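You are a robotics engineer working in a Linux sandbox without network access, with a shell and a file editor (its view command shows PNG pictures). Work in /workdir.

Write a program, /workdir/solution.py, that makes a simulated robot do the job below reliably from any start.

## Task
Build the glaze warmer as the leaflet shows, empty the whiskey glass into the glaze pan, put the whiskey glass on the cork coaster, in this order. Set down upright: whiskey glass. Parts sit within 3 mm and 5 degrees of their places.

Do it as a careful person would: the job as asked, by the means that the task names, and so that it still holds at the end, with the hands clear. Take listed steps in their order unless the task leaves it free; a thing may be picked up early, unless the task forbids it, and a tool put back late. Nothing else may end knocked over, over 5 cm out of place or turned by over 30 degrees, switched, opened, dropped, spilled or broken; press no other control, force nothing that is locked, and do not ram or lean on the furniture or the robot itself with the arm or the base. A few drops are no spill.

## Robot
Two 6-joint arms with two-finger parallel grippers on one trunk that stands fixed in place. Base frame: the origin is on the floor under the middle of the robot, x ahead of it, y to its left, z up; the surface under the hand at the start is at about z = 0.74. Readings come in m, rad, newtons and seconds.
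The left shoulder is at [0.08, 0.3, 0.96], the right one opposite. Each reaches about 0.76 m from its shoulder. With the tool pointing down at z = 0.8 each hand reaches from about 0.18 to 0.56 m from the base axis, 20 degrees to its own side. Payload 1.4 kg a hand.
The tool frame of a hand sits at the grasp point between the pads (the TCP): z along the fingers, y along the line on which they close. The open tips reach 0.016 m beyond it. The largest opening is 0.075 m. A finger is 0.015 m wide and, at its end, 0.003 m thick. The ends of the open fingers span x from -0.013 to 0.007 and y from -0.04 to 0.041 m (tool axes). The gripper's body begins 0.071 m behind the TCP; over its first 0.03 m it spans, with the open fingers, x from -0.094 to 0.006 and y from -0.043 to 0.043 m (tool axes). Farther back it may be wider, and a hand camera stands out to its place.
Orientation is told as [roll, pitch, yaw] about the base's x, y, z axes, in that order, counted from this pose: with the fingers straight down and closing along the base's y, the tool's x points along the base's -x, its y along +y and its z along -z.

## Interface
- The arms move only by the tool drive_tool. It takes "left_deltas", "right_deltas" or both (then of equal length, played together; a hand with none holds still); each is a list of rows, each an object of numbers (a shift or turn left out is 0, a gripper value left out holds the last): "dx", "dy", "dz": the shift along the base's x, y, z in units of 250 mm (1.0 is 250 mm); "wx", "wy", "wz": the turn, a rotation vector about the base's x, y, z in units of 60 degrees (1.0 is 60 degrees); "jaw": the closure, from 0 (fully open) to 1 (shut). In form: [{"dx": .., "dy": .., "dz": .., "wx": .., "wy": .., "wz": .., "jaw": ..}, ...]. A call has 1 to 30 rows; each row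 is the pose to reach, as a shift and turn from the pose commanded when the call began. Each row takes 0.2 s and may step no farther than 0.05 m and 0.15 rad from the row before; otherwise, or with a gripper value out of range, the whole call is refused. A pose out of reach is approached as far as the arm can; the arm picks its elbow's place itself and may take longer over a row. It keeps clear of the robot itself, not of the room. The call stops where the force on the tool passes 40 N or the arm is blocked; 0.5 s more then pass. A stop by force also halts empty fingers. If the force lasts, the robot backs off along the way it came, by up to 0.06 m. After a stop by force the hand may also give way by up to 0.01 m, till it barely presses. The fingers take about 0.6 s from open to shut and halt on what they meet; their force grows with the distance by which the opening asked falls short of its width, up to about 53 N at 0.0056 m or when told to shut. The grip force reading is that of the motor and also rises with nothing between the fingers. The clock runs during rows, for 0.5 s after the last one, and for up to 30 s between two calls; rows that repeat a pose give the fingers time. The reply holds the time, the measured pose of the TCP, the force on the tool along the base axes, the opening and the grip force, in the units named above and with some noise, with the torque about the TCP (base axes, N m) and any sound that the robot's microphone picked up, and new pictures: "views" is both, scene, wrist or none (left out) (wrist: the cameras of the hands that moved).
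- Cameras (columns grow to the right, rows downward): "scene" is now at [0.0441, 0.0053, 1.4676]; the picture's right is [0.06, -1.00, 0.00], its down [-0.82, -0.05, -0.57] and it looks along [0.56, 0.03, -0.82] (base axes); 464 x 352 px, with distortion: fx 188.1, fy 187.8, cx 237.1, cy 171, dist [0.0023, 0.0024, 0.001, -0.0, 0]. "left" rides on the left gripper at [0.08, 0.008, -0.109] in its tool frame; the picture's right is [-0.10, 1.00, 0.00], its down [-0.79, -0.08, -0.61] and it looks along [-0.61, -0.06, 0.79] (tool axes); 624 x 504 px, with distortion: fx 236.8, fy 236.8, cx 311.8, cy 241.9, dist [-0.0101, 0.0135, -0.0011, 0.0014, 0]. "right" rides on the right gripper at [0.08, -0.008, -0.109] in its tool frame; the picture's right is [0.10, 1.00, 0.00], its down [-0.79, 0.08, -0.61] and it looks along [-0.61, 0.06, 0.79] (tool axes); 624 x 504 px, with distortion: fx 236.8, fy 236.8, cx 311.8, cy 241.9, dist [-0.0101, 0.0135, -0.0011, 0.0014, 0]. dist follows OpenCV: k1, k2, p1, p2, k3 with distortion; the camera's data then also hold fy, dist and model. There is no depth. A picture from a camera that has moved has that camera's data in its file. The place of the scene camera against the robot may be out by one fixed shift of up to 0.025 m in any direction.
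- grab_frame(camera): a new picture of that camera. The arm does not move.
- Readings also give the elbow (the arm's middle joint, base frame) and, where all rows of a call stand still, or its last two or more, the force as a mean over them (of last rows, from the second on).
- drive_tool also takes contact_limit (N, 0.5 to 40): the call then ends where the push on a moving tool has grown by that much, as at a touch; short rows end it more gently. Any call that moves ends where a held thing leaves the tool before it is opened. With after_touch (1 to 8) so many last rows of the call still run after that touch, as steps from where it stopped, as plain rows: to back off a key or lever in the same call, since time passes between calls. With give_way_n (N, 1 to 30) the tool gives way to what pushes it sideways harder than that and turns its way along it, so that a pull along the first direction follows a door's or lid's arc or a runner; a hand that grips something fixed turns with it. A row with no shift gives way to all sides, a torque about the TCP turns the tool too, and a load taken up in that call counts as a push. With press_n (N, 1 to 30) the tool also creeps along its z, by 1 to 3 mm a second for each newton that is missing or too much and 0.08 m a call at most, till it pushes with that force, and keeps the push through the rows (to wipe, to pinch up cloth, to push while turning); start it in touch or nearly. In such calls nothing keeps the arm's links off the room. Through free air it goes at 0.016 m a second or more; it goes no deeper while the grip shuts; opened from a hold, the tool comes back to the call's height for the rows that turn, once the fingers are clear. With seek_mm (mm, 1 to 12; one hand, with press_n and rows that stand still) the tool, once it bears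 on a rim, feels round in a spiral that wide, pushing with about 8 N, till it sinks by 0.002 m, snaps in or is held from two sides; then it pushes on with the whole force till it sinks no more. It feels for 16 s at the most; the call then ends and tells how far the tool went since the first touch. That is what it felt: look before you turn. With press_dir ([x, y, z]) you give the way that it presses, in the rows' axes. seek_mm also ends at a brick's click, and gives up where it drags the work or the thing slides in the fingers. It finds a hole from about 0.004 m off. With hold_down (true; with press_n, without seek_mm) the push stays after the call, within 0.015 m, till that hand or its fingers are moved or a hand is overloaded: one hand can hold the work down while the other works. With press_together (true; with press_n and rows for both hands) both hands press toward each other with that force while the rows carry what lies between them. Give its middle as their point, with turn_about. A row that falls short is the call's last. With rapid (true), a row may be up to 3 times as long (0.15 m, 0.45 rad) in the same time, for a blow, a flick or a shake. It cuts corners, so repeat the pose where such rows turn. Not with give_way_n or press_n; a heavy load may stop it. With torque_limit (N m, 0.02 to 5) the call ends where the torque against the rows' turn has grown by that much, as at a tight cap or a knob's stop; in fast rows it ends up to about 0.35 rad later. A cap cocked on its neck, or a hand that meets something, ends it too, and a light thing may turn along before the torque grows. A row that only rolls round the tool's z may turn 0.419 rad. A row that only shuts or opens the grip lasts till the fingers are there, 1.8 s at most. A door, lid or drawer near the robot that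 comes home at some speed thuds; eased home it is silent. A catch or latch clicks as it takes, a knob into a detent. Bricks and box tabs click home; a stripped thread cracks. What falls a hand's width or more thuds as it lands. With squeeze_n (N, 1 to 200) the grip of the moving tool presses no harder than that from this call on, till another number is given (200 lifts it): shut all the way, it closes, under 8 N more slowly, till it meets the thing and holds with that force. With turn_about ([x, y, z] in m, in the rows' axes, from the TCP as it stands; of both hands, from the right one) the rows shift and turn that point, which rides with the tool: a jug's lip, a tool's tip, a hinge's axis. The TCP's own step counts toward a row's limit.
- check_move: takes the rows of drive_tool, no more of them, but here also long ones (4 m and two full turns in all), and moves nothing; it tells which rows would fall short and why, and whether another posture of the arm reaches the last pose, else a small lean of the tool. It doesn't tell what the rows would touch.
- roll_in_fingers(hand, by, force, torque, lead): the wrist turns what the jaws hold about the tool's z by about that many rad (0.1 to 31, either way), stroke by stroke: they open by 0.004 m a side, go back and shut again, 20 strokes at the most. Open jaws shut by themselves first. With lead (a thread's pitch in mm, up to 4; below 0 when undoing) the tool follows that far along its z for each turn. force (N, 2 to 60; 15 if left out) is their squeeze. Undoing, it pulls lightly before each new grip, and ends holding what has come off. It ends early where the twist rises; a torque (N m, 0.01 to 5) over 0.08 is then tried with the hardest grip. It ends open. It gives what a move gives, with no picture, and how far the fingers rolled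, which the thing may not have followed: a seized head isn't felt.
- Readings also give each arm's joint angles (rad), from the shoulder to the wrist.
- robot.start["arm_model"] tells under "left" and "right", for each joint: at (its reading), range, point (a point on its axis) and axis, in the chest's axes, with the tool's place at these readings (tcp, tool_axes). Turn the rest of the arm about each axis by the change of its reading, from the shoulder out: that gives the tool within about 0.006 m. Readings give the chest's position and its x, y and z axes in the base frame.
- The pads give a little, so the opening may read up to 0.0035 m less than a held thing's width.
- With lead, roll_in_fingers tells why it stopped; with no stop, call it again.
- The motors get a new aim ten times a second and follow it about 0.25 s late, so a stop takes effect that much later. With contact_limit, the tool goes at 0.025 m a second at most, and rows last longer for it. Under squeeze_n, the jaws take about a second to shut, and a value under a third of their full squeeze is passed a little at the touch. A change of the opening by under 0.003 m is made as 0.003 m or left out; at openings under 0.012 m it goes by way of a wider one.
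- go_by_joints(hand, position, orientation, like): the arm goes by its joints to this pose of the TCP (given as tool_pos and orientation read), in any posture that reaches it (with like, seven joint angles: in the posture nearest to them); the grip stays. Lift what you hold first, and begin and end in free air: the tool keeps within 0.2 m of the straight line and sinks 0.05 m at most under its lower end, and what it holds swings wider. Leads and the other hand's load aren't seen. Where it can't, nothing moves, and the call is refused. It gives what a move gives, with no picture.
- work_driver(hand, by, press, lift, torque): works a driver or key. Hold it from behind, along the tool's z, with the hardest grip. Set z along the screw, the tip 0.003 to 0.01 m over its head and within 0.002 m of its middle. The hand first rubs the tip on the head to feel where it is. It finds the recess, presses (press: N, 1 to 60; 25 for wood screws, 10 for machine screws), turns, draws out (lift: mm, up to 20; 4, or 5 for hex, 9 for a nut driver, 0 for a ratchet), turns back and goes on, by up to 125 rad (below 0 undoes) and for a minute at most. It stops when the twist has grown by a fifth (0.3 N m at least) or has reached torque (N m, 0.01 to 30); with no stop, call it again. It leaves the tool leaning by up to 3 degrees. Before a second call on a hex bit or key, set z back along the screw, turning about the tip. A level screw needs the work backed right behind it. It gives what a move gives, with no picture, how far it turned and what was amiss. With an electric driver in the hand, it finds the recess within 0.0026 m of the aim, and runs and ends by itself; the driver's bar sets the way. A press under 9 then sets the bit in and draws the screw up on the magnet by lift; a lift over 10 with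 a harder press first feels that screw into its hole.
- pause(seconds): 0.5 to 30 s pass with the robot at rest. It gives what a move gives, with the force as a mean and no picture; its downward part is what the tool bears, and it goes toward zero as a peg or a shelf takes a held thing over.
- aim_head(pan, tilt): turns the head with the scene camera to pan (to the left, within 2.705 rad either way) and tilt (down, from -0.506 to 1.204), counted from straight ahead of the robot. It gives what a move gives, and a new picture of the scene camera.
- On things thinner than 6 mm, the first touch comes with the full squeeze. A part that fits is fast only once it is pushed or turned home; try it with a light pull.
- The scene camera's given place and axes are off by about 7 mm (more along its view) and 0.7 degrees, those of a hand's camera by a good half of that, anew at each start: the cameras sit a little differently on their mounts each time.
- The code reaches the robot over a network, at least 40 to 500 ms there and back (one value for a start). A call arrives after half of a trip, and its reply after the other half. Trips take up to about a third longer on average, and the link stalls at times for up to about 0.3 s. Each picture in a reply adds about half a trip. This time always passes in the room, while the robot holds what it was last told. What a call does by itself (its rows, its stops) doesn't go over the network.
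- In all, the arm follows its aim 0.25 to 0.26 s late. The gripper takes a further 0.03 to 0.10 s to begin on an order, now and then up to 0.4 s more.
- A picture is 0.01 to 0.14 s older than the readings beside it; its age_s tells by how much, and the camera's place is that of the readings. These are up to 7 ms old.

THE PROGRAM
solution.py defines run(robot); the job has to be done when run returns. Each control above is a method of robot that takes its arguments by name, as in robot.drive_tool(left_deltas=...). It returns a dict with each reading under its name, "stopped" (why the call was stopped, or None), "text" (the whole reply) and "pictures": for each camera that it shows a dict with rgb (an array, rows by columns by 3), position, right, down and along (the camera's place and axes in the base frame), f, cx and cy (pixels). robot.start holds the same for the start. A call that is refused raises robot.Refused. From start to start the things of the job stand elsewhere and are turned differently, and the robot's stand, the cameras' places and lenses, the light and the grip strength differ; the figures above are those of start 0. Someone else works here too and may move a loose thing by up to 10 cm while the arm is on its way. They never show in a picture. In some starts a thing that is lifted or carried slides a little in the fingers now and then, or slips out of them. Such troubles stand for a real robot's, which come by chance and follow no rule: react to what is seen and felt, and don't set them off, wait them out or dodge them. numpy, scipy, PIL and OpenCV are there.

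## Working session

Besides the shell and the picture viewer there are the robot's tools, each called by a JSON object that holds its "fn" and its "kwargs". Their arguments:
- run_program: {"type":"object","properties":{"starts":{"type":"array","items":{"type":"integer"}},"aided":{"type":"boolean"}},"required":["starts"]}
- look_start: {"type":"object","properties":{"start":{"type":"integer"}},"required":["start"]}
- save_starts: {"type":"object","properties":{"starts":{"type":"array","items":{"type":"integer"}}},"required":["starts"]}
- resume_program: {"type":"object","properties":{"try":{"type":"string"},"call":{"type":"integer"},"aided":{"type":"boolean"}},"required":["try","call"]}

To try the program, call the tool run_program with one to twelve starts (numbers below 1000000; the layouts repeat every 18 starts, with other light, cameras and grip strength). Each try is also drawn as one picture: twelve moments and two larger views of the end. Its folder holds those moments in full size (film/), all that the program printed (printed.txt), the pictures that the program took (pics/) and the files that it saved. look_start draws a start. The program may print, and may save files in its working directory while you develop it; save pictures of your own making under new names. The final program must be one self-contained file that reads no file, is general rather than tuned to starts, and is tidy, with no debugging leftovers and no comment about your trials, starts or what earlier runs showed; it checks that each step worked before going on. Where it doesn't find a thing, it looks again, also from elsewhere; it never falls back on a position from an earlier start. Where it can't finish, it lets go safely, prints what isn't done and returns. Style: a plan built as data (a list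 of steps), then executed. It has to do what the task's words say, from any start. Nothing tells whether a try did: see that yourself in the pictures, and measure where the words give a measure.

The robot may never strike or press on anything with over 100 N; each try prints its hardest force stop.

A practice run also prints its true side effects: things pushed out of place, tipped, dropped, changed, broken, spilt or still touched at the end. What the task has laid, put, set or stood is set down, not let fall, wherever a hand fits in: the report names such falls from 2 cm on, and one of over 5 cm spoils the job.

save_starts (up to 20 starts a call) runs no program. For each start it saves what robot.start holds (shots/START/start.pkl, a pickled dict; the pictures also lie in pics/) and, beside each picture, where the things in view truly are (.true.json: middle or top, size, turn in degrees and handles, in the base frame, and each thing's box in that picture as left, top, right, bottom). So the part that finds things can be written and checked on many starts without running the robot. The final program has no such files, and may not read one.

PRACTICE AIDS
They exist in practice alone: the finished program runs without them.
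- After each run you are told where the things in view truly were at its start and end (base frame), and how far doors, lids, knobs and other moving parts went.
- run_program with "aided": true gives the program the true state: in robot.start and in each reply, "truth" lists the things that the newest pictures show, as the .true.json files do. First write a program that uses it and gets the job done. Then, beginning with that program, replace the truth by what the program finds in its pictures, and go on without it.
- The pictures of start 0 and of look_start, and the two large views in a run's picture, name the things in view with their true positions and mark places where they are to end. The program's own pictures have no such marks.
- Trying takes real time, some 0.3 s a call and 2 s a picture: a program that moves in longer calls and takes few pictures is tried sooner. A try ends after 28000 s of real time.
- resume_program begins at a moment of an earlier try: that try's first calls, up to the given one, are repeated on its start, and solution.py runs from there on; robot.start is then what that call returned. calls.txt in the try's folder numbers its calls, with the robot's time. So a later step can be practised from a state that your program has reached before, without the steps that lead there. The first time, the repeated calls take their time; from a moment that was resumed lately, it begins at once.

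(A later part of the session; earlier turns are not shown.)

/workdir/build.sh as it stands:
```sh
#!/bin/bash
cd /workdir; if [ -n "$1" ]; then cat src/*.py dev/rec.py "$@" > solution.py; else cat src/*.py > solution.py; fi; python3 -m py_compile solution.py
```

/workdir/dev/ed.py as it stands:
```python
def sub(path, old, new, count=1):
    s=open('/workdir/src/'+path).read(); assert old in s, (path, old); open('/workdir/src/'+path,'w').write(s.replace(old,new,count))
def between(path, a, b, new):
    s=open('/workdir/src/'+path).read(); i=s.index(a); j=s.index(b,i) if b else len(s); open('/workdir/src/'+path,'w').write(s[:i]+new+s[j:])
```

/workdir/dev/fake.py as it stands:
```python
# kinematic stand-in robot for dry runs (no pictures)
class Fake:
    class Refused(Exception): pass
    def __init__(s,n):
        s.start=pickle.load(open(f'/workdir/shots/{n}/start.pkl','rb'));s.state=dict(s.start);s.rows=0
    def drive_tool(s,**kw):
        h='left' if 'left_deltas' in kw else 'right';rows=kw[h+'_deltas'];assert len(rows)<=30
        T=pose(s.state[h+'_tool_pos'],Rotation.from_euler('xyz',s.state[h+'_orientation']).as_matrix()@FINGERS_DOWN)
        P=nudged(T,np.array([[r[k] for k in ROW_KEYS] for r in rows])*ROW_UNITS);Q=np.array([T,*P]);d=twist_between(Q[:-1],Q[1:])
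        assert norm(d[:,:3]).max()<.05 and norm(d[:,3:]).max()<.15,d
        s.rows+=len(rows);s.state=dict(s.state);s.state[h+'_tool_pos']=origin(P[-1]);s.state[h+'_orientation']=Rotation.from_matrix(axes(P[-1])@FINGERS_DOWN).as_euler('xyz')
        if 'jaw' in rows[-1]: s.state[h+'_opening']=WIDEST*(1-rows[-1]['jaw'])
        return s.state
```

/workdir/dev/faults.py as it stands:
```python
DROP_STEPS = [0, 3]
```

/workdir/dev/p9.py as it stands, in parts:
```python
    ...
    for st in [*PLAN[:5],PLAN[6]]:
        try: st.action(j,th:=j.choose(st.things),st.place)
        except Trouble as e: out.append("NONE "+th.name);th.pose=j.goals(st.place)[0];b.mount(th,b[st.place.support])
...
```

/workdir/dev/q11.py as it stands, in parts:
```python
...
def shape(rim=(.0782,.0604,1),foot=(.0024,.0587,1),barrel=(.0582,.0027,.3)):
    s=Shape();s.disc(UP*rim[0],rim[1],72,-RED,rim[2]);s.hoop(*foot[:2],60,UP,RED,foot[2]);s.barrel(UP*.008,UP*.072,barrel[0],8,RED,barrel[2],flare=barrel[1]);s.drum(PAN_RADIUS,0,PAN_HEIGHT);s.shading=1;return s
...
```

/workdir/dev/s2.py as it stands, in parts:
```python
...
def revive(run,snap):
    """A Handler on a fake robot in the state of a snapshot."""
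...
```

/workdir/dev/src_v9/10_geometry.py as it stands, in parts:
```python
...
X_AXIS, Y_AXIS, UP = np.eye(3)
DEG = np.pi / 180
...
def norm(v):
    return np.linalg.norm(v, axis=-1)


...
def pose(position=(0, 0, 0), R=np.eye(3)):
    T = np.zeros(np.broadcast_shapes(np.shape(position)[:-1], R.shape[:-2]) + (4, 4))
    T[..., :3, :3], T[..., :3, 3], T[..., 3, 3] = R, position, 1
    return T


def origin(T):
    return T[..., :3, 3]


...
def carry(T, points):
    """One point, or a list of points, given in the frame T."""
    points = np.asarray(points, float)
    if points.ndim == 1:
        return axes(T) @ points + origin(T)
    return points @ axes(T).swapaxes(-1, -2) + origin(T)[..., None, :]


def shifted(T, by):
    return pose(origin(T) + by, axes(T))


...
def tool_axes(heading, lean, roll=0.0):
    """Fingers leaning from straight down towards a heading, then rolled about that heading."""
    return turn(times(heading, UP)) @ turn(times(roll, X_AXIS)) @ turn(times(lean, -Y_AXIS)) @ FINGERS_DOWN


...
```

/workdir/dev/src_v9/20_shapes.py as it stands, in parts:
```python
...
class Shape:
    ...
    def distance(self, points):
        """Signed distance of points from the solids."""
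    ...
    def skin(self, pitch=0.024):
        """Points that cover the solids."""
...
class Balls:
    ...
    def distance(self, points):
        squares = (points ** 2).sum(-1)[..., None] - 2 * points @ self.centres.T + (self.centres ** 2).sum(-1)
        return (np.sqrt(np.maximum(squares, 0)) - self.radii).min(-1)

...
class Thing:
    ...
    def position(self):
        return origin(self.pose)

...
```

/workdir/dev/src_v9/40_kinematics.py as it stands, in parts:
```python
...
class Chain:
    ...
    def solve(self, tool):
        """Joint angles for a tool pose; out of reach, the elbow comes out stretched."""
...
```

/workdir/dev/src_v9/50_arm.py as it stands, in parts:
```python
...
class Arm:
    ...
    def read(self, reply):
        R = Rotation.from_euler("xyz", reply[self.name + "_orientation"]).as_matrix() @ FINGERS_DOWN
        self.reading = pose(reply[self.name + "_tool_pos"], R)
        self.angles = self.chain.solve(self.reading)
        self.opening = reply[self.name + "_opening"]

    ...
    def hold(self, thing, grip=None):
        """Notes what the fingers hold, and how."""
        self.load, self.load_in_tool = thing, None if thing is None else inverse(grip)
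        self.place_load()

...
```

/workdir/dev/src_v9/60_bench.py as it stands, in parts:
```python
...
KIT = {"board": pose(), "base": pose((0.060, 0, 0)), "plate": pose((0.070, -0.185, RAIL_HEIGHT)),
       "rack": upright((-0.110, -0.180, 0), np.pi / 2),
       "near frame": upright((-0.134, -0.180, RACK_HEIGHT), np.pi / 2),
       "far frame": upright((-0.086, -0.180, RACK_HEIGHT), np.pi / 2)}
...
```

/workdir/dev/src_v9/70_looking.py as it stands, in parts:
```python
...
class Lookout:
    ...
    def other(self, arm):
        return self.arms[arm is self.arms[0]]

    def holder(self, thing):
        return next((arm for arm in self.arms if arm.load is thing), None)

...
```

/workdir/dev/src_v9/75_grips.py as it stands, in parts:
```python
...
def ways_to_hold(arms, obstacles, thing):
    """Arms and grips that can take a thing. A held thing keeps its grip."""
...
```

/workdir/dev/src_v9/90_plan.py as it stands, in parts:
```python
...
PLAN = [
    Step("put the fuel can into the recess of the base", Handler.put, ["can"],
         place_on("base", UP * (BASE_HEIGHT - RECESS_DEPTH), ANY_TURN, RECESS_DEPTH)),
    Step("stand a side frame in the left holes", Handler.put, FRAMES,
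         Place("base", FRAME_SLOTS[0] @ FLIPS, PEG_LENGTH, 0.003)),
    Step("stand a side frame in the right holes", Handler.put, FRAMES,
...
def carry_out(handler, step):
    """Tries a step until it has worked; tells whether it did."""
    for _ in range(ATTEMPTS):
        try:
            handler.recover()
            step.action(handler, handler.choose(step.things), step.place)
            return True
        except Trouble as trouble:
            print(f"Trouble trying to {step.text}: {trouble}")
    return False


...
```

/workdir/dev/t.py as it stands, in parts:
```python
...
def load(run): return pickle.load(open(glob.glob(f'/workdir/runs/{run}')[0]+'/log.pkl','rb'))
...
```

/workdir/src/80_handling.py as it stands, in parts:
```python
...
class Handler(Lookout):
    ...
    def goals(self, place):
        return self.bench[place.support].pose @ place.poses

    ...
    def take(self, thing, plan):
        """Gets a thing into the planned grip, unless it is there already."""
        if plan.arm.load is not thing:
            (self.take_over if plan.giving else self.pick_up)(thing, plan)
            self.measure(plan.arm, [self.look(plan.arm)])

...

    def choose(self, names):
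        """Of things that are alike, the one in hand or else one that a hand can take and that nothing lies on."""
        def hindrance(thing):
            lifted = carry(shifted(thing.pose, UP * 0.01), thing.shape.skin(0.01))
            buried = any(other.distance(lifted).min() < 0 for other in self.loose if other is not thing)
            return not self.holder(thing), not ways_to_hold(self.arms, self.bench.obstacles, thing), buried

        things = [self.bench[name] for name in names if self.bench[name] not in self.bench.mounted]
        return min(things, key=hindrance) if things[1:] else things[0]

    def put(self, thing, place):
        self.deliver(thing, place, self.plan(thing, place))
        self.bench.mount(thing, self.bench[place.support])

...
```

View /workdir/runs/024_start221/film.png

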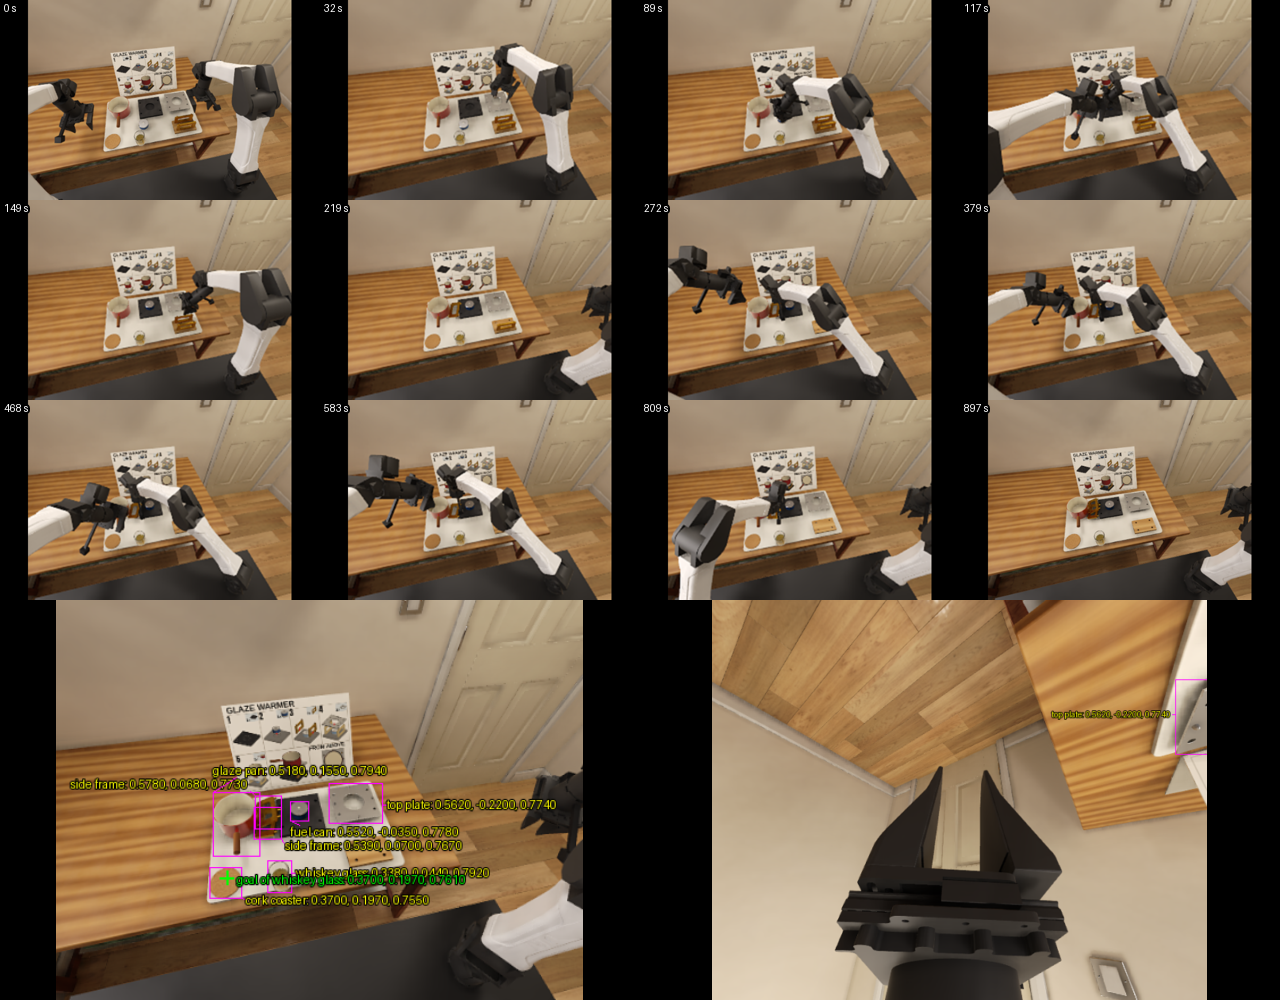

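```bash
cd /workdir; sed -n 108,182p runs/024_start221/dbg.txt | cut -c1-230; cat dev/s2.py | head -40
```

```text
[56] -- seat far frame right grip z-lean 40
[59] ease right () (-5.5 -5.5 41.2 mm, -2.6 2.2 0.4 deg) F [-0.9, -0.2, -3.0]
[61]   fit [61] camera share 0.95 of 90 (-2.0 0.4 -1.6 mm, -0.1 0.1 0.1 deg) sd (0.3 0.5 0.5 mm, 0.1 0.1 0.1 deg)
[62]   fit [62] camera share 0.98 of 142 (0.1 0.2 0.6 mm, -0.0 -0.1 0.1 deg) sd (1.2 0.9 1.0 mm, 0.1 0.2 0.1 deg)
[62]   fit [61, 62] far frame share 0.91 of 104 (-0.6 0.1 0.0 mm, 0.3 0.1 -0.2 deg) sd (0.5 0.3 0.4 mm, 0.3 0.6 0.3 deg)
[62] measured (-8.2 -4.9 39.6 mm, -2.4 2.4 0.3 deg)
[62]   fit [61, 62] base share 0.95 of 158 (-0.0 -0.0 -0.0 mm, 0.0 0.1 -0.1 deg) sd (0.2 0.1 0.2 mm, 0.2 0.2 0.1 deg)
[62]   fit [61, 62] plate share 0.90 of 142 (0.2 -0.2 -0.2 mm, -0.1 -0.3 0.1 deg) sd (0.6 0.7 0.5 mm, 0.3 0.3 0.4 deg)
[62]   fit [61, 62] near frame share 0.64 of 33 (-0.2 -0.2 0.0 mm, 0.0 -0.0 0.5 deg) sd (0.7 3.7 1.0 mm, 0.5 0.5 0.8 deg)
[62]   fit [61, 62] pan share 0.94 of 198 (-0.1 -0.4 0.0 mm, -0.0 -0.0 -0.3 deg) sd (0.2 0.2 0.1 mm, 0.1 0.1 0.1 deg)
[62]   fit [61, 62] glass share 0.95 of 104 (0.1 0.5 -0.4 mm, -0.0 -0.1 0.0 deg) sd (0.4 0.8 0.7 mm, 0.3 0.3 2.0 deg)
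[62]   fit [61, 62] coaster share 0.00 of 0 (0.0 0.0 0.0 mm, 0.0 0.0 0.0 deg) sd (4.0 4.0 1.0 mm, 0.5 0.5 2.0 deg)
[63] TROUBLE the right hand was stopped: stopped in row 6 (right hand): the held thing left the tool; the commanded pose is now the measured one
[64] fingers right 0.0300 0.1 [-0.2, 0.8, -0.3]
[68]   fit [68] camera share 0.83 of 172 (-0.8 0.1 -1.9 mm, 0.1 0.0 -0.1 deg) sd (0.4 0.8 0.7 mm, 0.1 0.1 0.1 deg)
[70]   fit [70] camera share 0.83 of 198 (-0.8 -0.9 0.5 mm, -0.0 0.0 -0.2 deg) sd (0.6 0.7 0.6 mm, 0.1 0.1 0.1 deg)
[72]   fit [72] camera share 0.90 of 152 (-0.2 -0.3 0.4 mm, -0.0 0.1 -0.0 deg) sd (0.9 0.8 0.7 mm, 0.1 0.1 0.1 deg)
[72] search far frame (array([0.5556, 0.101 , 0.76  ]), 170, 77)
[72]    truth side frame [0.358, -0.215, 0.797] 0.0 0 [0.757, 0.837]
[72]    truth side frame [0.548, 0.063, 0.767] 90.0 103 [0.751, 0.783]
[75]   fit [75] camera share 0.91 of 201 (-0.9 -0.3 -0.1 mm, -0.1 -0.1 -0.1 deg) sd (0.7 0.9 0.5 mm, 0.1 0.1 0.1 deg)
[75]   fit [75] base share 0.88 of 114 (-0.2 -0.2 -0.3 mm, 0.0 0.2 0.0 deg) sd (0.8 0.4 0.8 mm, 0.4 0.3 0.3 deg)
[75]   fit [75] plate share 0.86 of 200 (0.3 -0.5 -1.0 mm, 0.2 0.6 0.2 deg) sd (0.7 0.5 0.8 mm, 0.3 0.3 0.3 deg)
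[75]   fit [75] near frame share 0.71 of 94 (0.7 -1.0 -0.1 mm, 0.1 -0.0 0.1 deg) sd (0.3 0.8 0.9 mm, 0.4 0.2 0.2 deg)
[75]   fit [75] far frame share 0.78 of 97 (-0.2 -0.7 0.1 mm, 0.1 -0.0 0.1 deg) sd (0.9 0.5 0.9 mm, 0.4 0.4 0.7 deg)
[75]   fit [75] pan share 0.89 of 127 (0.7 -0.3 -0.0 mm, 0.1 -0.3 -0.2 deg) sd (0.9 0.8 0.7 mm, 0.4 0.3 0.3 deg)
[75]   fit [75] glass share 0.98 of 92 (-0.4 -0.1 -0.5 mm, -0.1 0.3 -0.0 deg) sd (0.4 0.5 0.7 mm, 0.3 0.3 2.0 deg)
[75]   fit [75] coaster share 0.93 of 56 (-0.9 -2.4 0.7 mm, 0.5 -0.2 0.0 deg) sd (0.3 0.6 0.8 mm, 0.4 0.5 2.0 deg)
[75]   fit [75] coaster share 0.89 of 56 (0.0 -0.0 -0.0 mm, -0.0 0.0 -0.0 deg) sd (0.1 0.2 0.2 mm, 0.0 0.0 0.1 deg)
[76] fingers right 0.0300 0.1 [0.1, -1.0, -0.9]
[78] ease right () err (0.4 0.0 0.4 mm, 0.1 0.1 0.1 deg) F [-0.5, 0.7, -0.1]
[79]   fit [79] camera share 0.93 of 172 (0.2 0.0 -0.0 mm, 0.1 -0.1 0.0 deg) sd (0.4 0.6 0.5 mm, 0.1 0.1 0.1 deg)
[79]   fit [79] base share 0.90 of 113 (-0.2 -0.2 -0.1 mm, -0.1 0.1 0.2 deg) sd (0.8 1.1 0.6 mm, 0.3 0.2 0.4 deg)
[79]   fit [79] plate share 0.77 of 71 (0.6 0.7 0.0 mm, -0.1 -0.2 0.0 deg) sd (0.8 0.9 0.7 mm, 0.3 0.3 0.4 deg)
[79]   fit [79] near frame share 0.89 of 24 (-0.3 1.0 0.1 mm, -0.0 -0.0 -0.1 deg) sd (0.5 2.1 0.9 mm, 0.5 0.4 0.4 deg)
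[79]   fit [79] far frame share 1.00 of 7 (0.1 1.2 0.2 mm, -0.1 0.0 -0.1 deg) sd (3.9 2.8 0.9 mm, 0.5 0.5 1.9 deg)
[79]   fit [79] pan share 0.90 of 75 (0.9 0.4 0.3 mm, 0.2 -0.3 -0.1 deg) sd (1.4 3.0 0.5 mm, 0.3 0.3 1.8 deg)
[79]   fit [79] glass share 0.44 of 77 (-0.3 2.1 0.8 mm, -0.0 -0.0 -0.0 deg) sd (0.7 2.6 0.6 mm, 0.5 0.5 2.0 deg)
[79]   fit [79] coaster share 1.00 of 7 (-0.2 -0.6 -0.2 mm, -0.1 0.0 -0.0 deg) sd (3.9 3.2 0.8 mm, 0.5 0.5 2.0 deg)
[79]   fit [79] near frame share 0.89 of 24 (-0.3 1.0 0.1 mm, -0.0 -0.0 -0.1 deg) sd (0.5 2.1 0.9 mm, 0.5 0.4 0.4 deg)
[81] ease right () err (-0.7 -0.8 -0.2 mm, 0.0 0.2 -0.3 deg) F [-1.6, 0.8, -0.4]
[82] fingers right 0.0077 55.8 [-0.5, -1.1, 0.1]
[83] ease right (-3.0,) err (-0.4 0.3 0.5 mm, 0.0 0.1 0.1 deg) F [-0.9, -0.9, -1.3]
[85]   fit [85] camera share 0.91 of 164 (-0.1 -0.3 -0.6 mm, -0.0 0.0 -0.0 deg) sd (0.4 0.6 0.4 mm, 0.1 0.1 0.1 deg)
[85]   fit [85] near frame share 0.82 of 20 (0.1 0.9 0.0 mm, 0.4 0.0 0.5 deg) sd (0.4 2.1 2.0 mm, 1.8 0.3 0.4 deg)
[85] measured 
[85] -- seat near frame right grip z-lean 40
[88] ease right () (-6.5 -5.1 40.1 mm, -2.6 2.3 0.4 deg) F [-0.7, -1.0, -3.3]
[90]   fit [90] camera share 0.90 of 85 (-1.6 0.8 -1.1 mm, -0.0 -0.0 0.1 deg) sd (0.4 0.5 0.5 mm, 0.1 0.1 0.1 deg)
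[91]   fit [91] camera share 0.97 of 108 (0.4 0.2 0.9 mm, -0.0 -0.1 0.1 deg) sd (1.1 0.9 1.2 mm, 0.1 0.2 0.1 deg)
[91]   fit [90, 91] near frame share 0.89 of 106 (-2.0 -0.1 1.4 mm, 0.2 0.5 -0.2 deg) sd (0.4 0.3 0.4 mm, 0.3 0.6 0.3 deg)
[91] measured (-9.9 -4.2 40.6 mm, -2.4 2.9 0.3 deg)
[91]   fit [90, 91] base share 0.92 of 131 (-0.0 -0.0 -0.0 mm, -0.0 0.1 -0.1 deg) sd (0.2 0.2 0.3 mm, 0.2 0.2 0.1 deg)
[91]   fit [90, 91] plate share 0.89 of 162 (0.1 0.0 -0.1 mm, -0.0 -0.4 0.2 deg) sd (0.5 0.7 0.5 mm, 0.2 0.2 0.4 deg)
[91]   fit [90, 91] far frame share 0.90 of 135 (0.0 -0.5 0.2 mm, 0.1 0.2 -0.2 deg) sd (0.2 0.1 0.3 mm, 0.3 0.2 0.3 deg)
[91]   fit [90, 91] pan share 0.95 of 101 (0.1 -0.9 0.2 mm, 0.0 -0.0 0.0 deg) sd (0.2 0.3 0.1 mm, 0.2 0.2 2.0 deg)
[91]   fit [90, 91] glass share 0.96 of 84 (-0.0 0.6 -0.6 mm, 0.1 -0.0 0.0 deg) sd (0.5 1.1 0.7 mm, 0.4 0.3 2.0 deg)
[91]   fit [90, 91] coaster share 0.00 of 0 (0.0 0.0 0.0 mm, 0.0 0.0 0.0 deg) sd (4.0 4.0 1.0 mm, 0.5 0.5 2.0 deg)
[92] ease right () (2.7 -1.5 16.2 mm, -0.0 -0.6 -0.0 deg) F [0.5, 0.3, -3.5]
[93] ease right () (1.7 -2.0 17.0 mm, -0.2 -0.1 -0.1 deg) F [1.3, -0.7, -2.0]
[94] ease right () (-0.2 -1.3 16.3 mm, -0.0 0.4 -0.1 deg) F [-1.7, -1.2, -3.1]
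[95]   fit [95] camera share 0.84 of 57 (0.6 -1.1 0.4 mm, -0.0 0.0 0.0 deg) sd (0.3 0.4 0.4 mm, 0.1 0.1 0.1 deg)
[96]   fit [96] camera share 0.96 of 126 (-0.3 0.3 -0.2 mm, 0.1 0.0 0.0 deg) sd (1.0 0.7 1.1 mm, 0.1 0.1 0.1 deg)
[96]   fit [95, 96] near frame share 0.85 of 103 (0.1 -0.0 0.1 mm, 0.0 -0.1 -0.1 deg) sd (0.5 0.3 0.4 mm, 0.3 0.6 0.3 deg)
[96] measured (0.6 -2.4 17.0 mm, -0.1 0.3 -0.3 deg)
[96]   fit [95, 96] base share 0.90 of 116 (0.0 0.0 -0.1 mm, -0.1 0.1 -0.0 deg) sd (0.3 0.2 0.2 mm, 0.2 0.2 0.2 deg)
[96]   fit [95, 96] plate share 0.87 of 102 (0.0 0.0 -0.0 mm, 0.0 -0.1 -0.0 deg) sd (0.8 0.9 0.6 mm, 0.3 0.3 0.6 deg)
[96]   fit [95, 96] far frame share 0.84 of 133 (-2.5 0.2 0.2 mm, 0.2 0.2 -0.0 deg) sd (0.2 0.2 0.2 mm, 0.3 0.2 0.2 deg)
[96]   fit [95, 96] far frame share 0.48 of 135 (-0.1 -0.2 0.1 mm, -0.0 -0.0 0.0 deg) sd (0.2 0.1 0.1 mm, 0.0 0.0 0.1 deg)
[96]   fit [95, 96] pan share 0.91 of 90 (-0.4 -0.6 0.4 mm, -0.0 0.2 -0.0 deg) sd (0.3 0.3 0.1 mm, 0.2 0.2 2.0 deg)
[96]   fit [95, 96] glass share 0.96 of 84 (0.0 0.6 -0.5 mm, 0.1 -0.0 0.0 deg) sd (0.5 1.1 0.7 mm, 0.4 0.4 2.0 deg)
[96]   fit [95, 96] coaster share 0.00 of 0 (0.0 0.0 0.0 mm, 0.0 0.0 0.0 deg) sd (4.0 4.0 1.0 mm, 0.5 0.5 2.0 deg)
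[97] ease right () (-0.3 -0.4 15.9 mm, -0.1 0.2 -0.1 deg) F [0.0, 0.4, -2.8]
[98] ease right () (4.0 5.3 11.4 mm, 1.1 -1.1 0.3 deg) F [-0.4, -0.2, -0.5]
[100] ease right () (-0.5 1.1 15.4 mm, 0.2 0.0 0.0 deg) F [0.0, -0.6, -3.7]
exec(open('/workdir/dev/ev.py').read());exec(open('/workdir/dev/fake.py').read())
def restore(run,calls,snap):
    L,N=load(run);S=pickle.load(open(f'/workdir/runs/{run}/snaps.pkl','rb'))[snap]
    shots=[mk(L,[n for n in N if n[0]==c][-1]) for c in calls]
    b=Bench();b.lay_kit(S['poses']['board'][0])
    for n,(p,l) in S['poses'].items(): b[n].pose,b[n].last_pose=p,l
    b.mounted={b[n]:(b[s],p) for n,(s,p) in S['mounted'].items()}
    return L,b,shots
if __name__=='__main__':
    L,b,shots=restore('017_start2',[64,66],2);f=b['far frame'];print(f.pose,f.last_pose)
    f.lose();t=time.time()
    middle=np.r_[origin(f.last_pose)[:2],BOARD_Z];print(middle)
    import cProfile,pstats
    print(len(b.fallen_poses(f,middle,(.13,.13))),time.time()-t);b.search(f,shots,middle,(.13,.13))
    print(time.time()-t,f.pose is not None and (carry(f.pose,UP*.031),tilt_of(f.pose)/DEG,yaw_of(f.pose)/DEG))
    mont([zoom(sh,[f] if f.pose is not None else [],(.601,.008,.767),.25,b.scenery,500) for sh in shots],'/workdir/v/m.png',2,1)
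def revive(run,snap):
    """A Handler on a fake robot in the state of a snapshot."""
    L,b,_=restore(run,[],snap);S=pickle.load(open(f'/workdir/runs/{run}/snaps.pkl','rb'))[snap]
    r=Fake(0);r.start=L[0][2];j=Handler(r);j.bench=b;r.state={k:v for k,v in L[S['call']][2].items() if k!='pictures'};r.state['stopped']=None
    for a,s in zip(j.arms,S['arms']):
        a.calibration.state,a.calibration.covariance=s['cal'];a.read(r.state);a.aim=s['aim']
        if s['load']: a.load,a.load_in_tool,a.grips=b[s['load']],s['lit'],GRIPS[s['load']][0]
    return L,j
```

```bash
cd /workdir; python3 - <<'EOF'
exec(open('/workdir/dev/ed.py').read())
between('80_handling.py', "    def choose(self, names):", "    def put(self", '''    def choose(self, names, place):
        """Of things that are alike: the one in hand, else one that lies on top, is in the way or is easy to take."""
        def hindrance(thing):
            lifted = carry(shifted(thing.pose, UP * 0.01), thing.shape.skin(0.01))
            buried = any(other.distance(lifted).min() < 0 for other in self.loose if other is not thing)
            away = min(norm(lifted - origin(self.goals(place)[0])).mean(), 0.18)
            return not self.holder(thing), buried, away, not ways_to_hold(self.arms, self.bench.obstacles, thing)

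        things = [self.bench[name] for name in names if self.bench[name] not in self.bench.mounted]
        return min(things, key=hindrance) if things[1:] else things[0]

''')
sub('90_plan.py', "handler.choose(step.things)", "handler.choose(step.things, step.place)")
EOF
sed -i 's/j.choose(st.things)/j.choose(st.things,st.place)/' dev/p4.py dev/p9.py dev/p1.py; grep -l "choose(" dev/*.py; ./build.sh dev/full.py; grep -n "def choose" -A14 src/80_handling.py | tail -5
cat > dev/s9.py <<'EOF'
__name__='x';exec(open('/workdir/dev/s2.py').read())
run=sys.argv[1];S=pickle.load(open(f'/workdir/runs/{run}/snaps.pkl','rb'));print([s['call'] for s in S])
L,j=revive(run,int(sys.argv[2]));b=j.bench
for a in j.arms:
    if a.load: a.load.pose=b['board'].pose@KIT[a.load.name];a.hold(None)
for a in j.arms: a.reading=pose((0.27, a.side * 0.54, 0.97), tool_axes(a.side * 40 * DEG, 20 * DEG));a.angles=a.chain.solve(a.reading)
def deliver(th,place,p):
    g=j.goals(place)[p.goal];print('deliver',th.name,p.arm.name,'cost %.1f'%p.cost,'giving',p.giving and p.giving.arm.name,origin(g).round(3));th.pose=g
j.deliver=deliver
for st in PLAN[int(sys.argv[3]):5]:
    t=time.time();th=j.choose(st.things,st.place);print(st.text,th.name,th.position.round(3),len(ways_to_hold(j.arms,b.obstacles,th)))
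    try: st.action(j,th,st.place)
    except Trouble as e: print(e);break
    print('%.0fs'%(time.time()-t))
EOF
export OMP_NUM_THREADS=1 OPENBLAS_NUM_THREADS=1; timeout 500 python3 dev/s9.py 024_start221 3 1
```

```text
dev/p1.py
dev/p4.py
dev/p9.py
248-
249-    def put(self, thing, place):
250-        self.deliver(thing, place, self.plan(thing, place))
251-        self.bench.mount(thing, self.bench[place.support])
252-
[2, 44, 63, 118, 150, 185, 215, 258, 301]
stand a side frame in the left holes far frame [0.552 0.102 0.76 ] 2
deliver far frame left cost 8.5 giving right [0.552 0.033 0.831]
3s
stand a side frame in the right holes near frame [ 0.361 -0.209  0.766] 2
deliver near frame right cost 0.2 giving None [ 0.554 -0.087  0.769]
0s
lay the top plate on the frames' pegs plate [ 0.565 -0.212  0.768] 3
deliver plate right cost 0.8 giving None [ 0.553 -0.027  0.831]
0s
set the pan between the plate's pins, handle to the near left pan [0.56  0.163 0.752] 2
deliver pan left cost 0.2 giving None [ 0.553 -0.027  0.835]
0s
```

```bash
cd /workdir; ls -t dev/*.py | head -40 | tr '\n' ' '; grep -l "snaps.pkl\|SNAP" dev/*.py; cat dev/inject2.py; cat dev/rec.py
```

```text
dev/s9.py dev/p1.py dev/p9.py dev/p4.py dev/p8.py dev/p7.py dev/p6.py dev/p5.py dev/inject2.py dev/full.py dev/faults.py dev/r10.py dev/s2.py dev/r9.py dev/r8.py dev/p3.py dev/r5.py dev/r7.py dev/r6.py dev/r4.py dev/r3.py dev/r1.py dev/r2.py dev/inject.py dev/s5.py dev/s4.py dev/s3.py dev/q13.py dev/q12.py dev/s1.py dev/j1.py dev/q11.py dev/q10.py dev/w2.py dev/w1.py dev/q9.py dev/q8.py dev/q7.py dev/q5.py dev/q6.py dev/full.py
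dev/q9.py
dev/r10.py
dev/s2.py
dev/s9.py
dev/w1.py

# dev only: drop the things of the steps in DROP_STEPS once each, at a random point of their carry
FAULT = {}
_travel = Handler.travel
def travel_(self, arm, target):
    if arm.load and FAULT.get(STEP[0]) is not None and GOAL[0] and GOAL[0][1].support != 'board':
        path = arm.route(arm.tool, target, self.in_the_way(arm), self.chance); share = FAULT.pop(STEP[0])
        arm.follow(path[1:max(2, int(share * len(path)))], STEADY); say('INJECT drop at', round(share, 2), arm.load.position)
        arm.set_fingers(arm.grips.width + 0.004, squeeze_n=200); arm.send([arm.aim] * 3); arm.set_fingers(0)
        raise Trouble('dropped on purpose')
    _travel(self, arm, target)
Handler.travel = travel_
STEP = [None]
_carry2 = carry_out
def carry_out(handler, step):
    STEP[0] = step.text; return _carry2(handler, step)
_run2 = run
def run(robot):
    rng = np.random.default_rng(int(1e6 * robot.start['pictures']['scene']['f']))
    for k in DROP_STEPS: FAULT[PLAN[k].text] = rng.uniform(0.03, 0.3) if rng.uniform() < 0.55 else rng.uniform(0.3, 1.0)
    del PLAN[max(DROP_STEPS) + 1:]
    _run2(robot)

# ---------------- dev only
import pickle, time, traceback
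np.set_printoptions(precision=4, suppress=True, linewidth=170)
LOG = []
class Rec:
    def __init__(s, robot):
        s._r = robot; s.start = robot.start; s.Refused = robot.Refused; s.n = 0; s.last = robot.start
        LOG.append(('start', {}, robot.start))
    def __getattr__(s, name):
        f = getattr(s._r, name)
        def call(**kw):
            rep = f(**kw); s.n += 1
            if 'time_s' in rep: s.last = rep
            LOG.append((name, kw, rep))
            if rep.get('stopped'): print('   [%d] STOPPED %s' % (s.n, rep['stopped']))
            if 'out of reach' in rep.get('text', ''): print('   [%d] OUT OF REACH' % s.n)
            return rep
        return call
def dev_run(robot, body):
    global R_
    R_ = Rec(robot); t = time.process_time()
    try: body(R_)
    except Exception: print(traceback.format_exc())
    print('calls', R_.n, 'sim time', R_.last['time_s'], 'cpu', round(time.process_time() - t, 1))
    pickle.dump((LOG, NOTES), open('log.pkl', 'wb'))
NOTES = []
DBG = open('dbg.txt', 'w')
def say(*a): print('[%d]' % R_.n, *a, file=DBG, flush=True)
def tw(t): return '(%s mm, %s deg)' % (' '.join('%.1f' % v for v in t[:3] * 1e3), ' '.join('%.1f' % v for v in t[3:] / DEG))
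_fit, _shoot = fit_edges, Arm.shoot
def shoot_(self):
    shot = _shoot(self); shot.call = R_.n; return shot
Arm.shoot = shoot_
def fit_edges(mover, shots, things, scenery, prior):
    f = _fit(mover, shots, things, scenery, prior)
    if len(shots) <= 2 and hasattr(shots[0], 'call'):
        say('  fit', [s.call for s in shots], getattr(mover, 'name', 'camera'), 'share %.2f of %.0f' % (f.share, f.in_view), tw(f.twist), 'sd', tw(np.sqrt(np.diag(f.covariance))))
        for s in shots: NOTES.append((s.call, getattr(mover, 'name', 'camera'), s.pose, np.packbits(s.covered), {t.name: t.pose for t in [*scenery, *things]}, [t.name for t in things], [np.c_[t.shape.centres, t.shape.radii] for t in s.in_front]))
    return f
def truth_of(name):
    for o in R_.last.get('truth', []):
        if name in o['name']: say('   truth', o['name'], o['centre'], o['yaw'], o['tilt'], o['foot_top_z'])
```

```bash
cd /workdir; for r in 217 218; do echo == $r; grep -n "TROUBLE the pan sits" -B22 runs/024_start$r/dbg.txt | grep -v "camera share\|base share\|glass share\|coaster share" | cut -c1-190; done; cat dev/p5.py
```

```text
== 217
338-[177]   fit [176, 177] pan share 0.81 of 100 (0.2 0.3 -0.2 mm, 0.1 0.0 0.5 deg) sd (0.2 0.3 0.3 mm, 0.2 0.3 0.3 deg)
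339-[177] measured (-0.0 -0.3 19.3 mm, 0.1 -0.2 0.5 deg)
343-[178] ease right () (0.4 -0.4 2.2 mm, -0.1 -0.1 -0.1 deg) F [-0.2, -0.6, -3.5]
344-[179] ease right (5.3,) (-1.7 -1.5 -0.5 mm, -0.4 -0.4 0.0 deg) F [-0.4, -0.4, 3.0]
347-[181]   fit [180, 181] pan share 0.79 of 105 (0.7 -0.4 0.6 mm, 0.0 -0.4 -0.3 deg) sd (0.2 0.3 0.3 mm, 0.3 0.3 0.3 deg)
348-[181] measured (-0.8 -1.5 1.3 mm, -0.3 -0.8 -0.3 deg)
352-[182] ease right () (-0.8 -1.2 1.2 mm, -0.4 -0.8 -0.3 deg) F [-0.9, 0.2, 3.8]
353-[183] ease right () (-1.0 -1.2 1.5 mm, -0.5 -0.4 -0.5 deg) F [-1.3, -0.5, 0.7]
354-[184] ease right () (1.0 -0.2 1.1 mm, -0.3 -0.6 -0.5 deg) F [-1.1, 0.1, 1.9]
355-[185] fingers right 0.0296 0.1 [-0.4, -0.4, 0.6]
358-[190]   fit [187, 190] pan share 0.84 of 222 (1.6 -1.1 -1.2 mm, 0.2 0.6 0.4 deg) sd (0.3 0.3 0.3 mm, 0.2 0.2 0.1 deg)
359:[190] TROUBLE the pan sits off its place
== 218
345-[179] ease right () (0.0 0.4 14.5 mm, -0.2 0.0 0.2 deg) F [0.5, 1.0, -4.0]
346-[180] ease right () (-0.5 0.3 6.4 mm, 0.1 -0.1 0.0 deg) F [-0.5, 0.0, -2.7]
347-[181] ease right (5.3,) (-2.7 -1.3 -0.0 mm, -0.4 -0.2 0.1 deg) F [-0.2, 0.2, 1.8]
351-[183]   fit [182, 183] pan share 0.65 of 138 (1.7 -0.3 0.5 mm, -0.2 -0.8 0.1 deg) sd (0.2 0.2 0.2 mm, 0.1 0.3 0.2 deg)
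352-[183]   fit [182, 183] pan share 0.65 of 138 (1.7 -0.3 0.5 mm, -0.2 -0.8 0.1 deg) sd (0.2 0.2 0.2 mm, 0.2 0.3 0.2 deg)
353-[183] measured (-0.4 -1.6 1.5 mm, -0.5 -1.0 0.2 deg)
357-[184] ease right () (0.7 -2.3 1.8 mm, -0.7 -1.1 0.2 deg) F [0.4, 0.5, 3.4]
358-[185] ease right () (0.0 -1.7 1.6 mm, -0.8 -1.2 -0.0 deg) F [-0.8, 0.3, 1.3]
359-[186] ease right () (-0.0 -0.8 1.7 mm, -0.9 -1.2 0.1 deg) F [-2.3, -1.0, 1.2]
360-[187] fingers right 0.0297 0.0 [-1.3, 0.0, 0.4]
364-[192]   fit [189, 192] pan share 0.72 of 219 (1.5 -0.9 -1.7 mm, 0.8 1.0 0.1 deg) sd (0.4 0.4 0.3 mm, 0.2 0.2 0.2 deg)
365:[192] TROUBLE the pan sits off its place
# pan yaw: estimate after each measure vs truth
exec(open('/workdir/dev/t.py').read())
import re
for d in sorted(glob.glob('/workdir/runs/'+sys.argv[1])):
    L,N=load(d.split('/')[-1]);o=[];tr={}
    last=None
    for i,(n,k,r) in enumerate(L):
        for t in r.get('truth',[]):
            if 'pan' in t['name']: last=t['yaw']
        tr[i]=last
    seat=False
    for ln in open(d+'/dbg.txt'):
        c=int(ln[1:ln.index(']')])
        if '-- seat' in ln: seat='seat pan' in ln;o+=['|'] if seat else []
        if seat and 'measured (' in ln: o.append('%d:%.1f/%d'%(c,float(ln.split()[-2]),tr[c]-135))
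        m=re.search(r'fit \[\d+, \d+\] pan share (\S+) of (\d+) .* (\S+) deg\) sd .* (\S+) deg',ln)
        if seat and m: o.append('[%s %s s%s]'%(m[1],m[3],m[4]))
        if '=====' in ln: seat=False
    print(d[-12:],' '.join(o)[:520])
```

```bash
cd /workdir; python3 dev/p5.py "024*" 2>&1 | cut -c1-420; cat dev/stat.py; for r in 215 217 218 220 222 223 231; do grep "truth glaze pan" runs/024_start$r/dbg.txt | tail -1; done
```

```text
024_start215 | [0.74 -0.1 s1.7] 200:0.3/0 [0.72 0.0 s0.6] 204:0.1/0 [0.78 -0.3 s0.5] 208:-0.5/0 [0.85 0.5 s0.1]
024_start217 | [0.80 -1.2 s0.4] 172:-0.6/0 [0.81 0.5 s0.3] 177:0.5/1 [0.79 -0.3 s0.3] 181:-0.3/0 [0.84 0.4 s0.1] | [0.82 0.5 s0.1] 209:0.8/1 [0.80 0.1 s0.1] 213:0.1/0 [0.77 0.1 s0.1] 220:0.1/0 [0.87 -0.2 s0.1]
024_start218 | [0.78 1.4 s0.3] 174:1.9/2 [0.74 0.4 s0.3] 178:0.5/1 [0.65 0.1 s0.2] [0.65 0.1 s0.2] 183:0.2/1 [0.72 0.1 s0.2] | [0.71 -6.0 s0.1] 211:-5.8/-6 [0.71 -0.1 s0.1] 215:0.0/0 [0.65 -1.0 s0.2] [0.65 -1.0 s0.2] 222:-0.9/-1 [0.72 0.1 s0.1] 228:0.2/0 [0.64 0.1 s0.1] [0.64 0.1 s0.1] 234:0.1/0 [0.81 0.1 s0.1]
024_start220 | [0.79 -0.3 s0.5] 180:0.3/2 [0.84 0.5 s0.4] 184:0.4/1 [0.77 0.1 s0.4] 191:-0.1/1 [0.83 0.7 s0.1]
024_start221 
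024_start222 | [0.63 1.5 s0.4] [0.60 2.8 s0.3] 183:1.2/1 [0.65 -1.2 s0.6] [0.65 -1.3 s0.6] 187:-1.4/-1 [0.70 2.1 s0.3] [0.69 2.3 s0.3] 191:2.0/1 [0.84 -0.9 s0.1]
024_start223 | [0.77 0.0 s1.7] 163:-0.3/-1 [0.77 -0.0 s1.7] 167:-0.0/-1 [0.76 -0.1 s1.7] 172:-0.2/-1 [0.81 -0.8 s0.1]
024_start231 | [0.92 -0.0 s1.7] 186:0.7/2 [0.88 0.0 s1.7] 190:-0.1/1 [0.85 0.0 s1.7] 196:-0.2/1 [0.76 1.2 s0.1]
# python3 dev/stat.py RUNGLOB : true errors of the parts as last seen, troubles, things moved by others
exec(open('/workdir/dev/t.py').read())
for d in sorted(glob.glob('/workdir/runs/'+sys.argv[1]+'*')):
    try: L,N=load(d.split('/')[-1])
    except Exception as e: print(d,'no log');continue
    last={}
    for n,k,r in L:
        fr=[]
        for o in r.get('truth',[]):
            nm=o['name'].split()[-1]
            if nm=='frame':
                if 'base' in last and abs(o['centre'][0]-last['base']['centre'][0])<.02: last['frame%+d'%np.sign(o['centre'][1]-last['base']['centre'][1])]=o
            else: last[nm]=o
    if 'base' not in last: continue
    B=np.array(last['base']['centre']);by=(last['base']['yaw']+90)*DEG;o=[]
    for nm,at,yaw,sym in (('can',(0,0,.018),0,1e-9),('frame+1',(0,.06,.04),90,180),('frame-1',(0,-.06,.04),90,180),('plate',(0,0,.077),90,180),('pan',(0,0,.117),135,360)):
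        if nm not in last: o.append(nm+' -');continue
        t=last[nm];c=np.array(t['centre'])
        if nm=='pan': c[:2]-=.0445*np.array([np.cos(t['yaw']*DEG),np.sin(t['yaw']*DEG)])
        e=(c-B-turn(UP*by)@np.array(at))*1e3;o.append('%s %.1f/%.0f/%.0f/%d'%(nm,norm(e[:2]),e[2],(t['yaw']-by/DEG-yaw+sym/2)%sym-sym/2,t['tilt']))
    e=(np.array(last['glass']['centre'])-last['coaster']['centre'])*1e3;o.append('glass %.1f/%.0f/%d'%(norm(e[:2]),e[2],last['glass']['tilt']))
    print(d.split('/')[-1],' '.join(o))
[215]    truth glaze pan [0.42, 0.046, 0.877] 135.0 0 [0.835, 0.92]
[226]    truth glaze pan [0.571, -0.105, 0.877] 135.0 0 [0.835, 0.92]
[243]    truth glaze pan [0.57, -0.053, 0.877] 135.0 0 [0.835, 0.92]
[199]    truth glaze pan [0.472, -0.055, 0.877] 135.0 0 [0.835, 0.92]
[198]    truth glaze pan [0.471, -0.004, 0.877] 136.0 0 [0.835, 0.92]
[178]    truth glaze pan [0.521, -0.055, 0.877] 134.0 0 [0.835, 0.92]
[205]    truth glaze pan [0.571, 0.045, 0.877] 136.0 0 [0.835, 0.92]
```

```bash
cd /workdir; cat dev/r2.py | head -30; ls runs | sed 's/_start.*//' | sort | uniq -c | tr '\n' ' '; du -sh runs; df -h /workdir | tail -1
```

```text
import glob,pickle,os,re,sys,numpy as np
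tot=0
for d in sorted(glob.glob('/workdir/runs/'+sys.argv[1])):
    if not os.path.exists(d+'/dbg.txt'): continue
    t=open(d+'/dbg.txt').read().split('\n');steps=sum('=====' in l for l in t);tot+=1
    step='';out=[]
    L=None
    for i,l in enumerate(t):
        if '=====' in l: step=l.split('=====')[1].split(' t ')[0][-28:]
        if 'TROUBLE' in l and ('left the tool' in l or 'not properly' in l):
            L=L or pickle.load(open(d+'/log.pkl','rb'))[0];c=int(re.match(r'\[(\d+)',l).group(1))
            hand='right' if 'right' in l else 'left'
            g=max(k for k in range(c) if 'squeeze_n' in L[k][1])
            hand='right' if 'right_deltas' in L[g][1] else 'left'
            dp=np.array(L[c][2][hand+'_tool_pos'])-L[g][2][hand+'_tool_pos']
            out.append('%s: call %d dt %.1f dp %s %s'%(step,c,L[c][2]['time_s']-L[g][2]['time_s'],np.round(dp*1e3).astype(int),'NP' if 'properly' in l else ''))
    print(os.path.basename(d),steps,'; '.join(out))
      1 002       1 003       1 004       1 005      12 008       1 009       1 010       1 011       2 012       1 013       4 014       4 015       4 016       8 017       8 018       8 019       8 020       8 021       8 022       8 023       8 024 9.9G	runs
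/dev/vda        252G   13G   70G  15% /
```

```bash
cd /workdir; export OMP_NUM_THREADS=1; timeout 550 python3 dev/r2.py "02[0-4]*" | grep ":" | cut -c1-200;  timeout 200 python3 dev/r2.py "01[6-9]*" | grep ":" | cut -c1-200
```

```text
020_start73 3 ide frame in the right holes: call 233 dt 8.6 dp [  2   1 127] 
020_start75 3 ide frame in the right holes: call 169 dt 6.7 dp [-3  2 92] 
021_start10 4 side frame in the left holes: call 89 dt 9.5 dp [ 46  34 135] ; side frame in the left holes: call 110 dt 5.4 dp [ 6 -6 62] 
021_start11 4 side frame in the left holes: call 90 dt 16.5 dp [148 243  57] ; ide frame in the right holes: call 142 dt 8.2 dp [  8  -2 157] 
021_start14 4  into the recess of the base: call 57 dt 10.3 dp [104  17 156] 
021_start16 4  into the recess of the base: call 26 dt 6.8 dp [ 3  0 54] ; ide frame in the right holes: call 144 dt 16.0 dp [198 123  58] 
022_start198 8 side frame in the left holes: call 56 dt 5.0 dp [ 4 -4 53] 
022_start207 8  into the recess of the base: call 25 dt 6.9 dp [ 1  1 47] ; side frame in the left holes: call 74 dt 5.5 dp [ 4  2 51] 
023_start198 8 ins, handle to the near left: call 165 dt 9.8 dp [  26 -104  151] ; e whiskey glass into the pan: call 255 dt 6.9 dp [ 4  5 70] 
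023_start204 8 ins, handle to the near left: call 160 dt 9.1 dp [ 11   2 135] 
024_start215 8 ide frame in the right holes: call 89 dt 9.8 dp [  6  -3 168] ; ins, handle to the near left: call 173 dt 6.6 dp [ 8 -4 52] 
024_start220 8 side frame in the left holes: call 60 dt 5.6 dp [ 4  0 55] 
024_start221 2 side frame in the left holes: call 63 dt 27.8 dp [153 250  43] 
024_start222 8 side frame in the left holes: call 55 dt 5.1 dp [ 3  1 49] 
016_start16 7 op plate on the frames' pegs: call 128 dt 6.0 dp [ 8  2 90] 
016_start3 7 ide frame in the right holes: call 98 dt 5.3 dp [ 4  0 56] 
016_start7 7 ide frame in the right holes: call 92 dt 8.5 dp [  7   2 157] 
017_start2 2 side frame in the left holes: call 60 dt 13.2 dp [176 211  79] 
017_start4 7 side frame in the left holes: call 80 dt 5.0 dp [ 2 -2 44] 
019_start73 2 side frame in the left holes: call 57 dt 5.3 dp [ 4  1 52] ; side frame in the left holes: call 76 dt 8.4 dp [  7   1 132] 
```

```bash
cd /workdir; sed -e 's/rng.uniform(0.03, 0.3) if rng.uniform() < 0.55 else rng.uniform(0.3, 1.0)/rng.uniform(*SHARES)/' dev/inject2.py > dev/inject3.py; printf "DROP_STEPS = [1, 2]\nSHARES = (0.93, 1.05)\n" > dev/faults.py; ./build.sh dev/full.py dev/faults.py dev/inject3.py
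```

```text
(no output)
```

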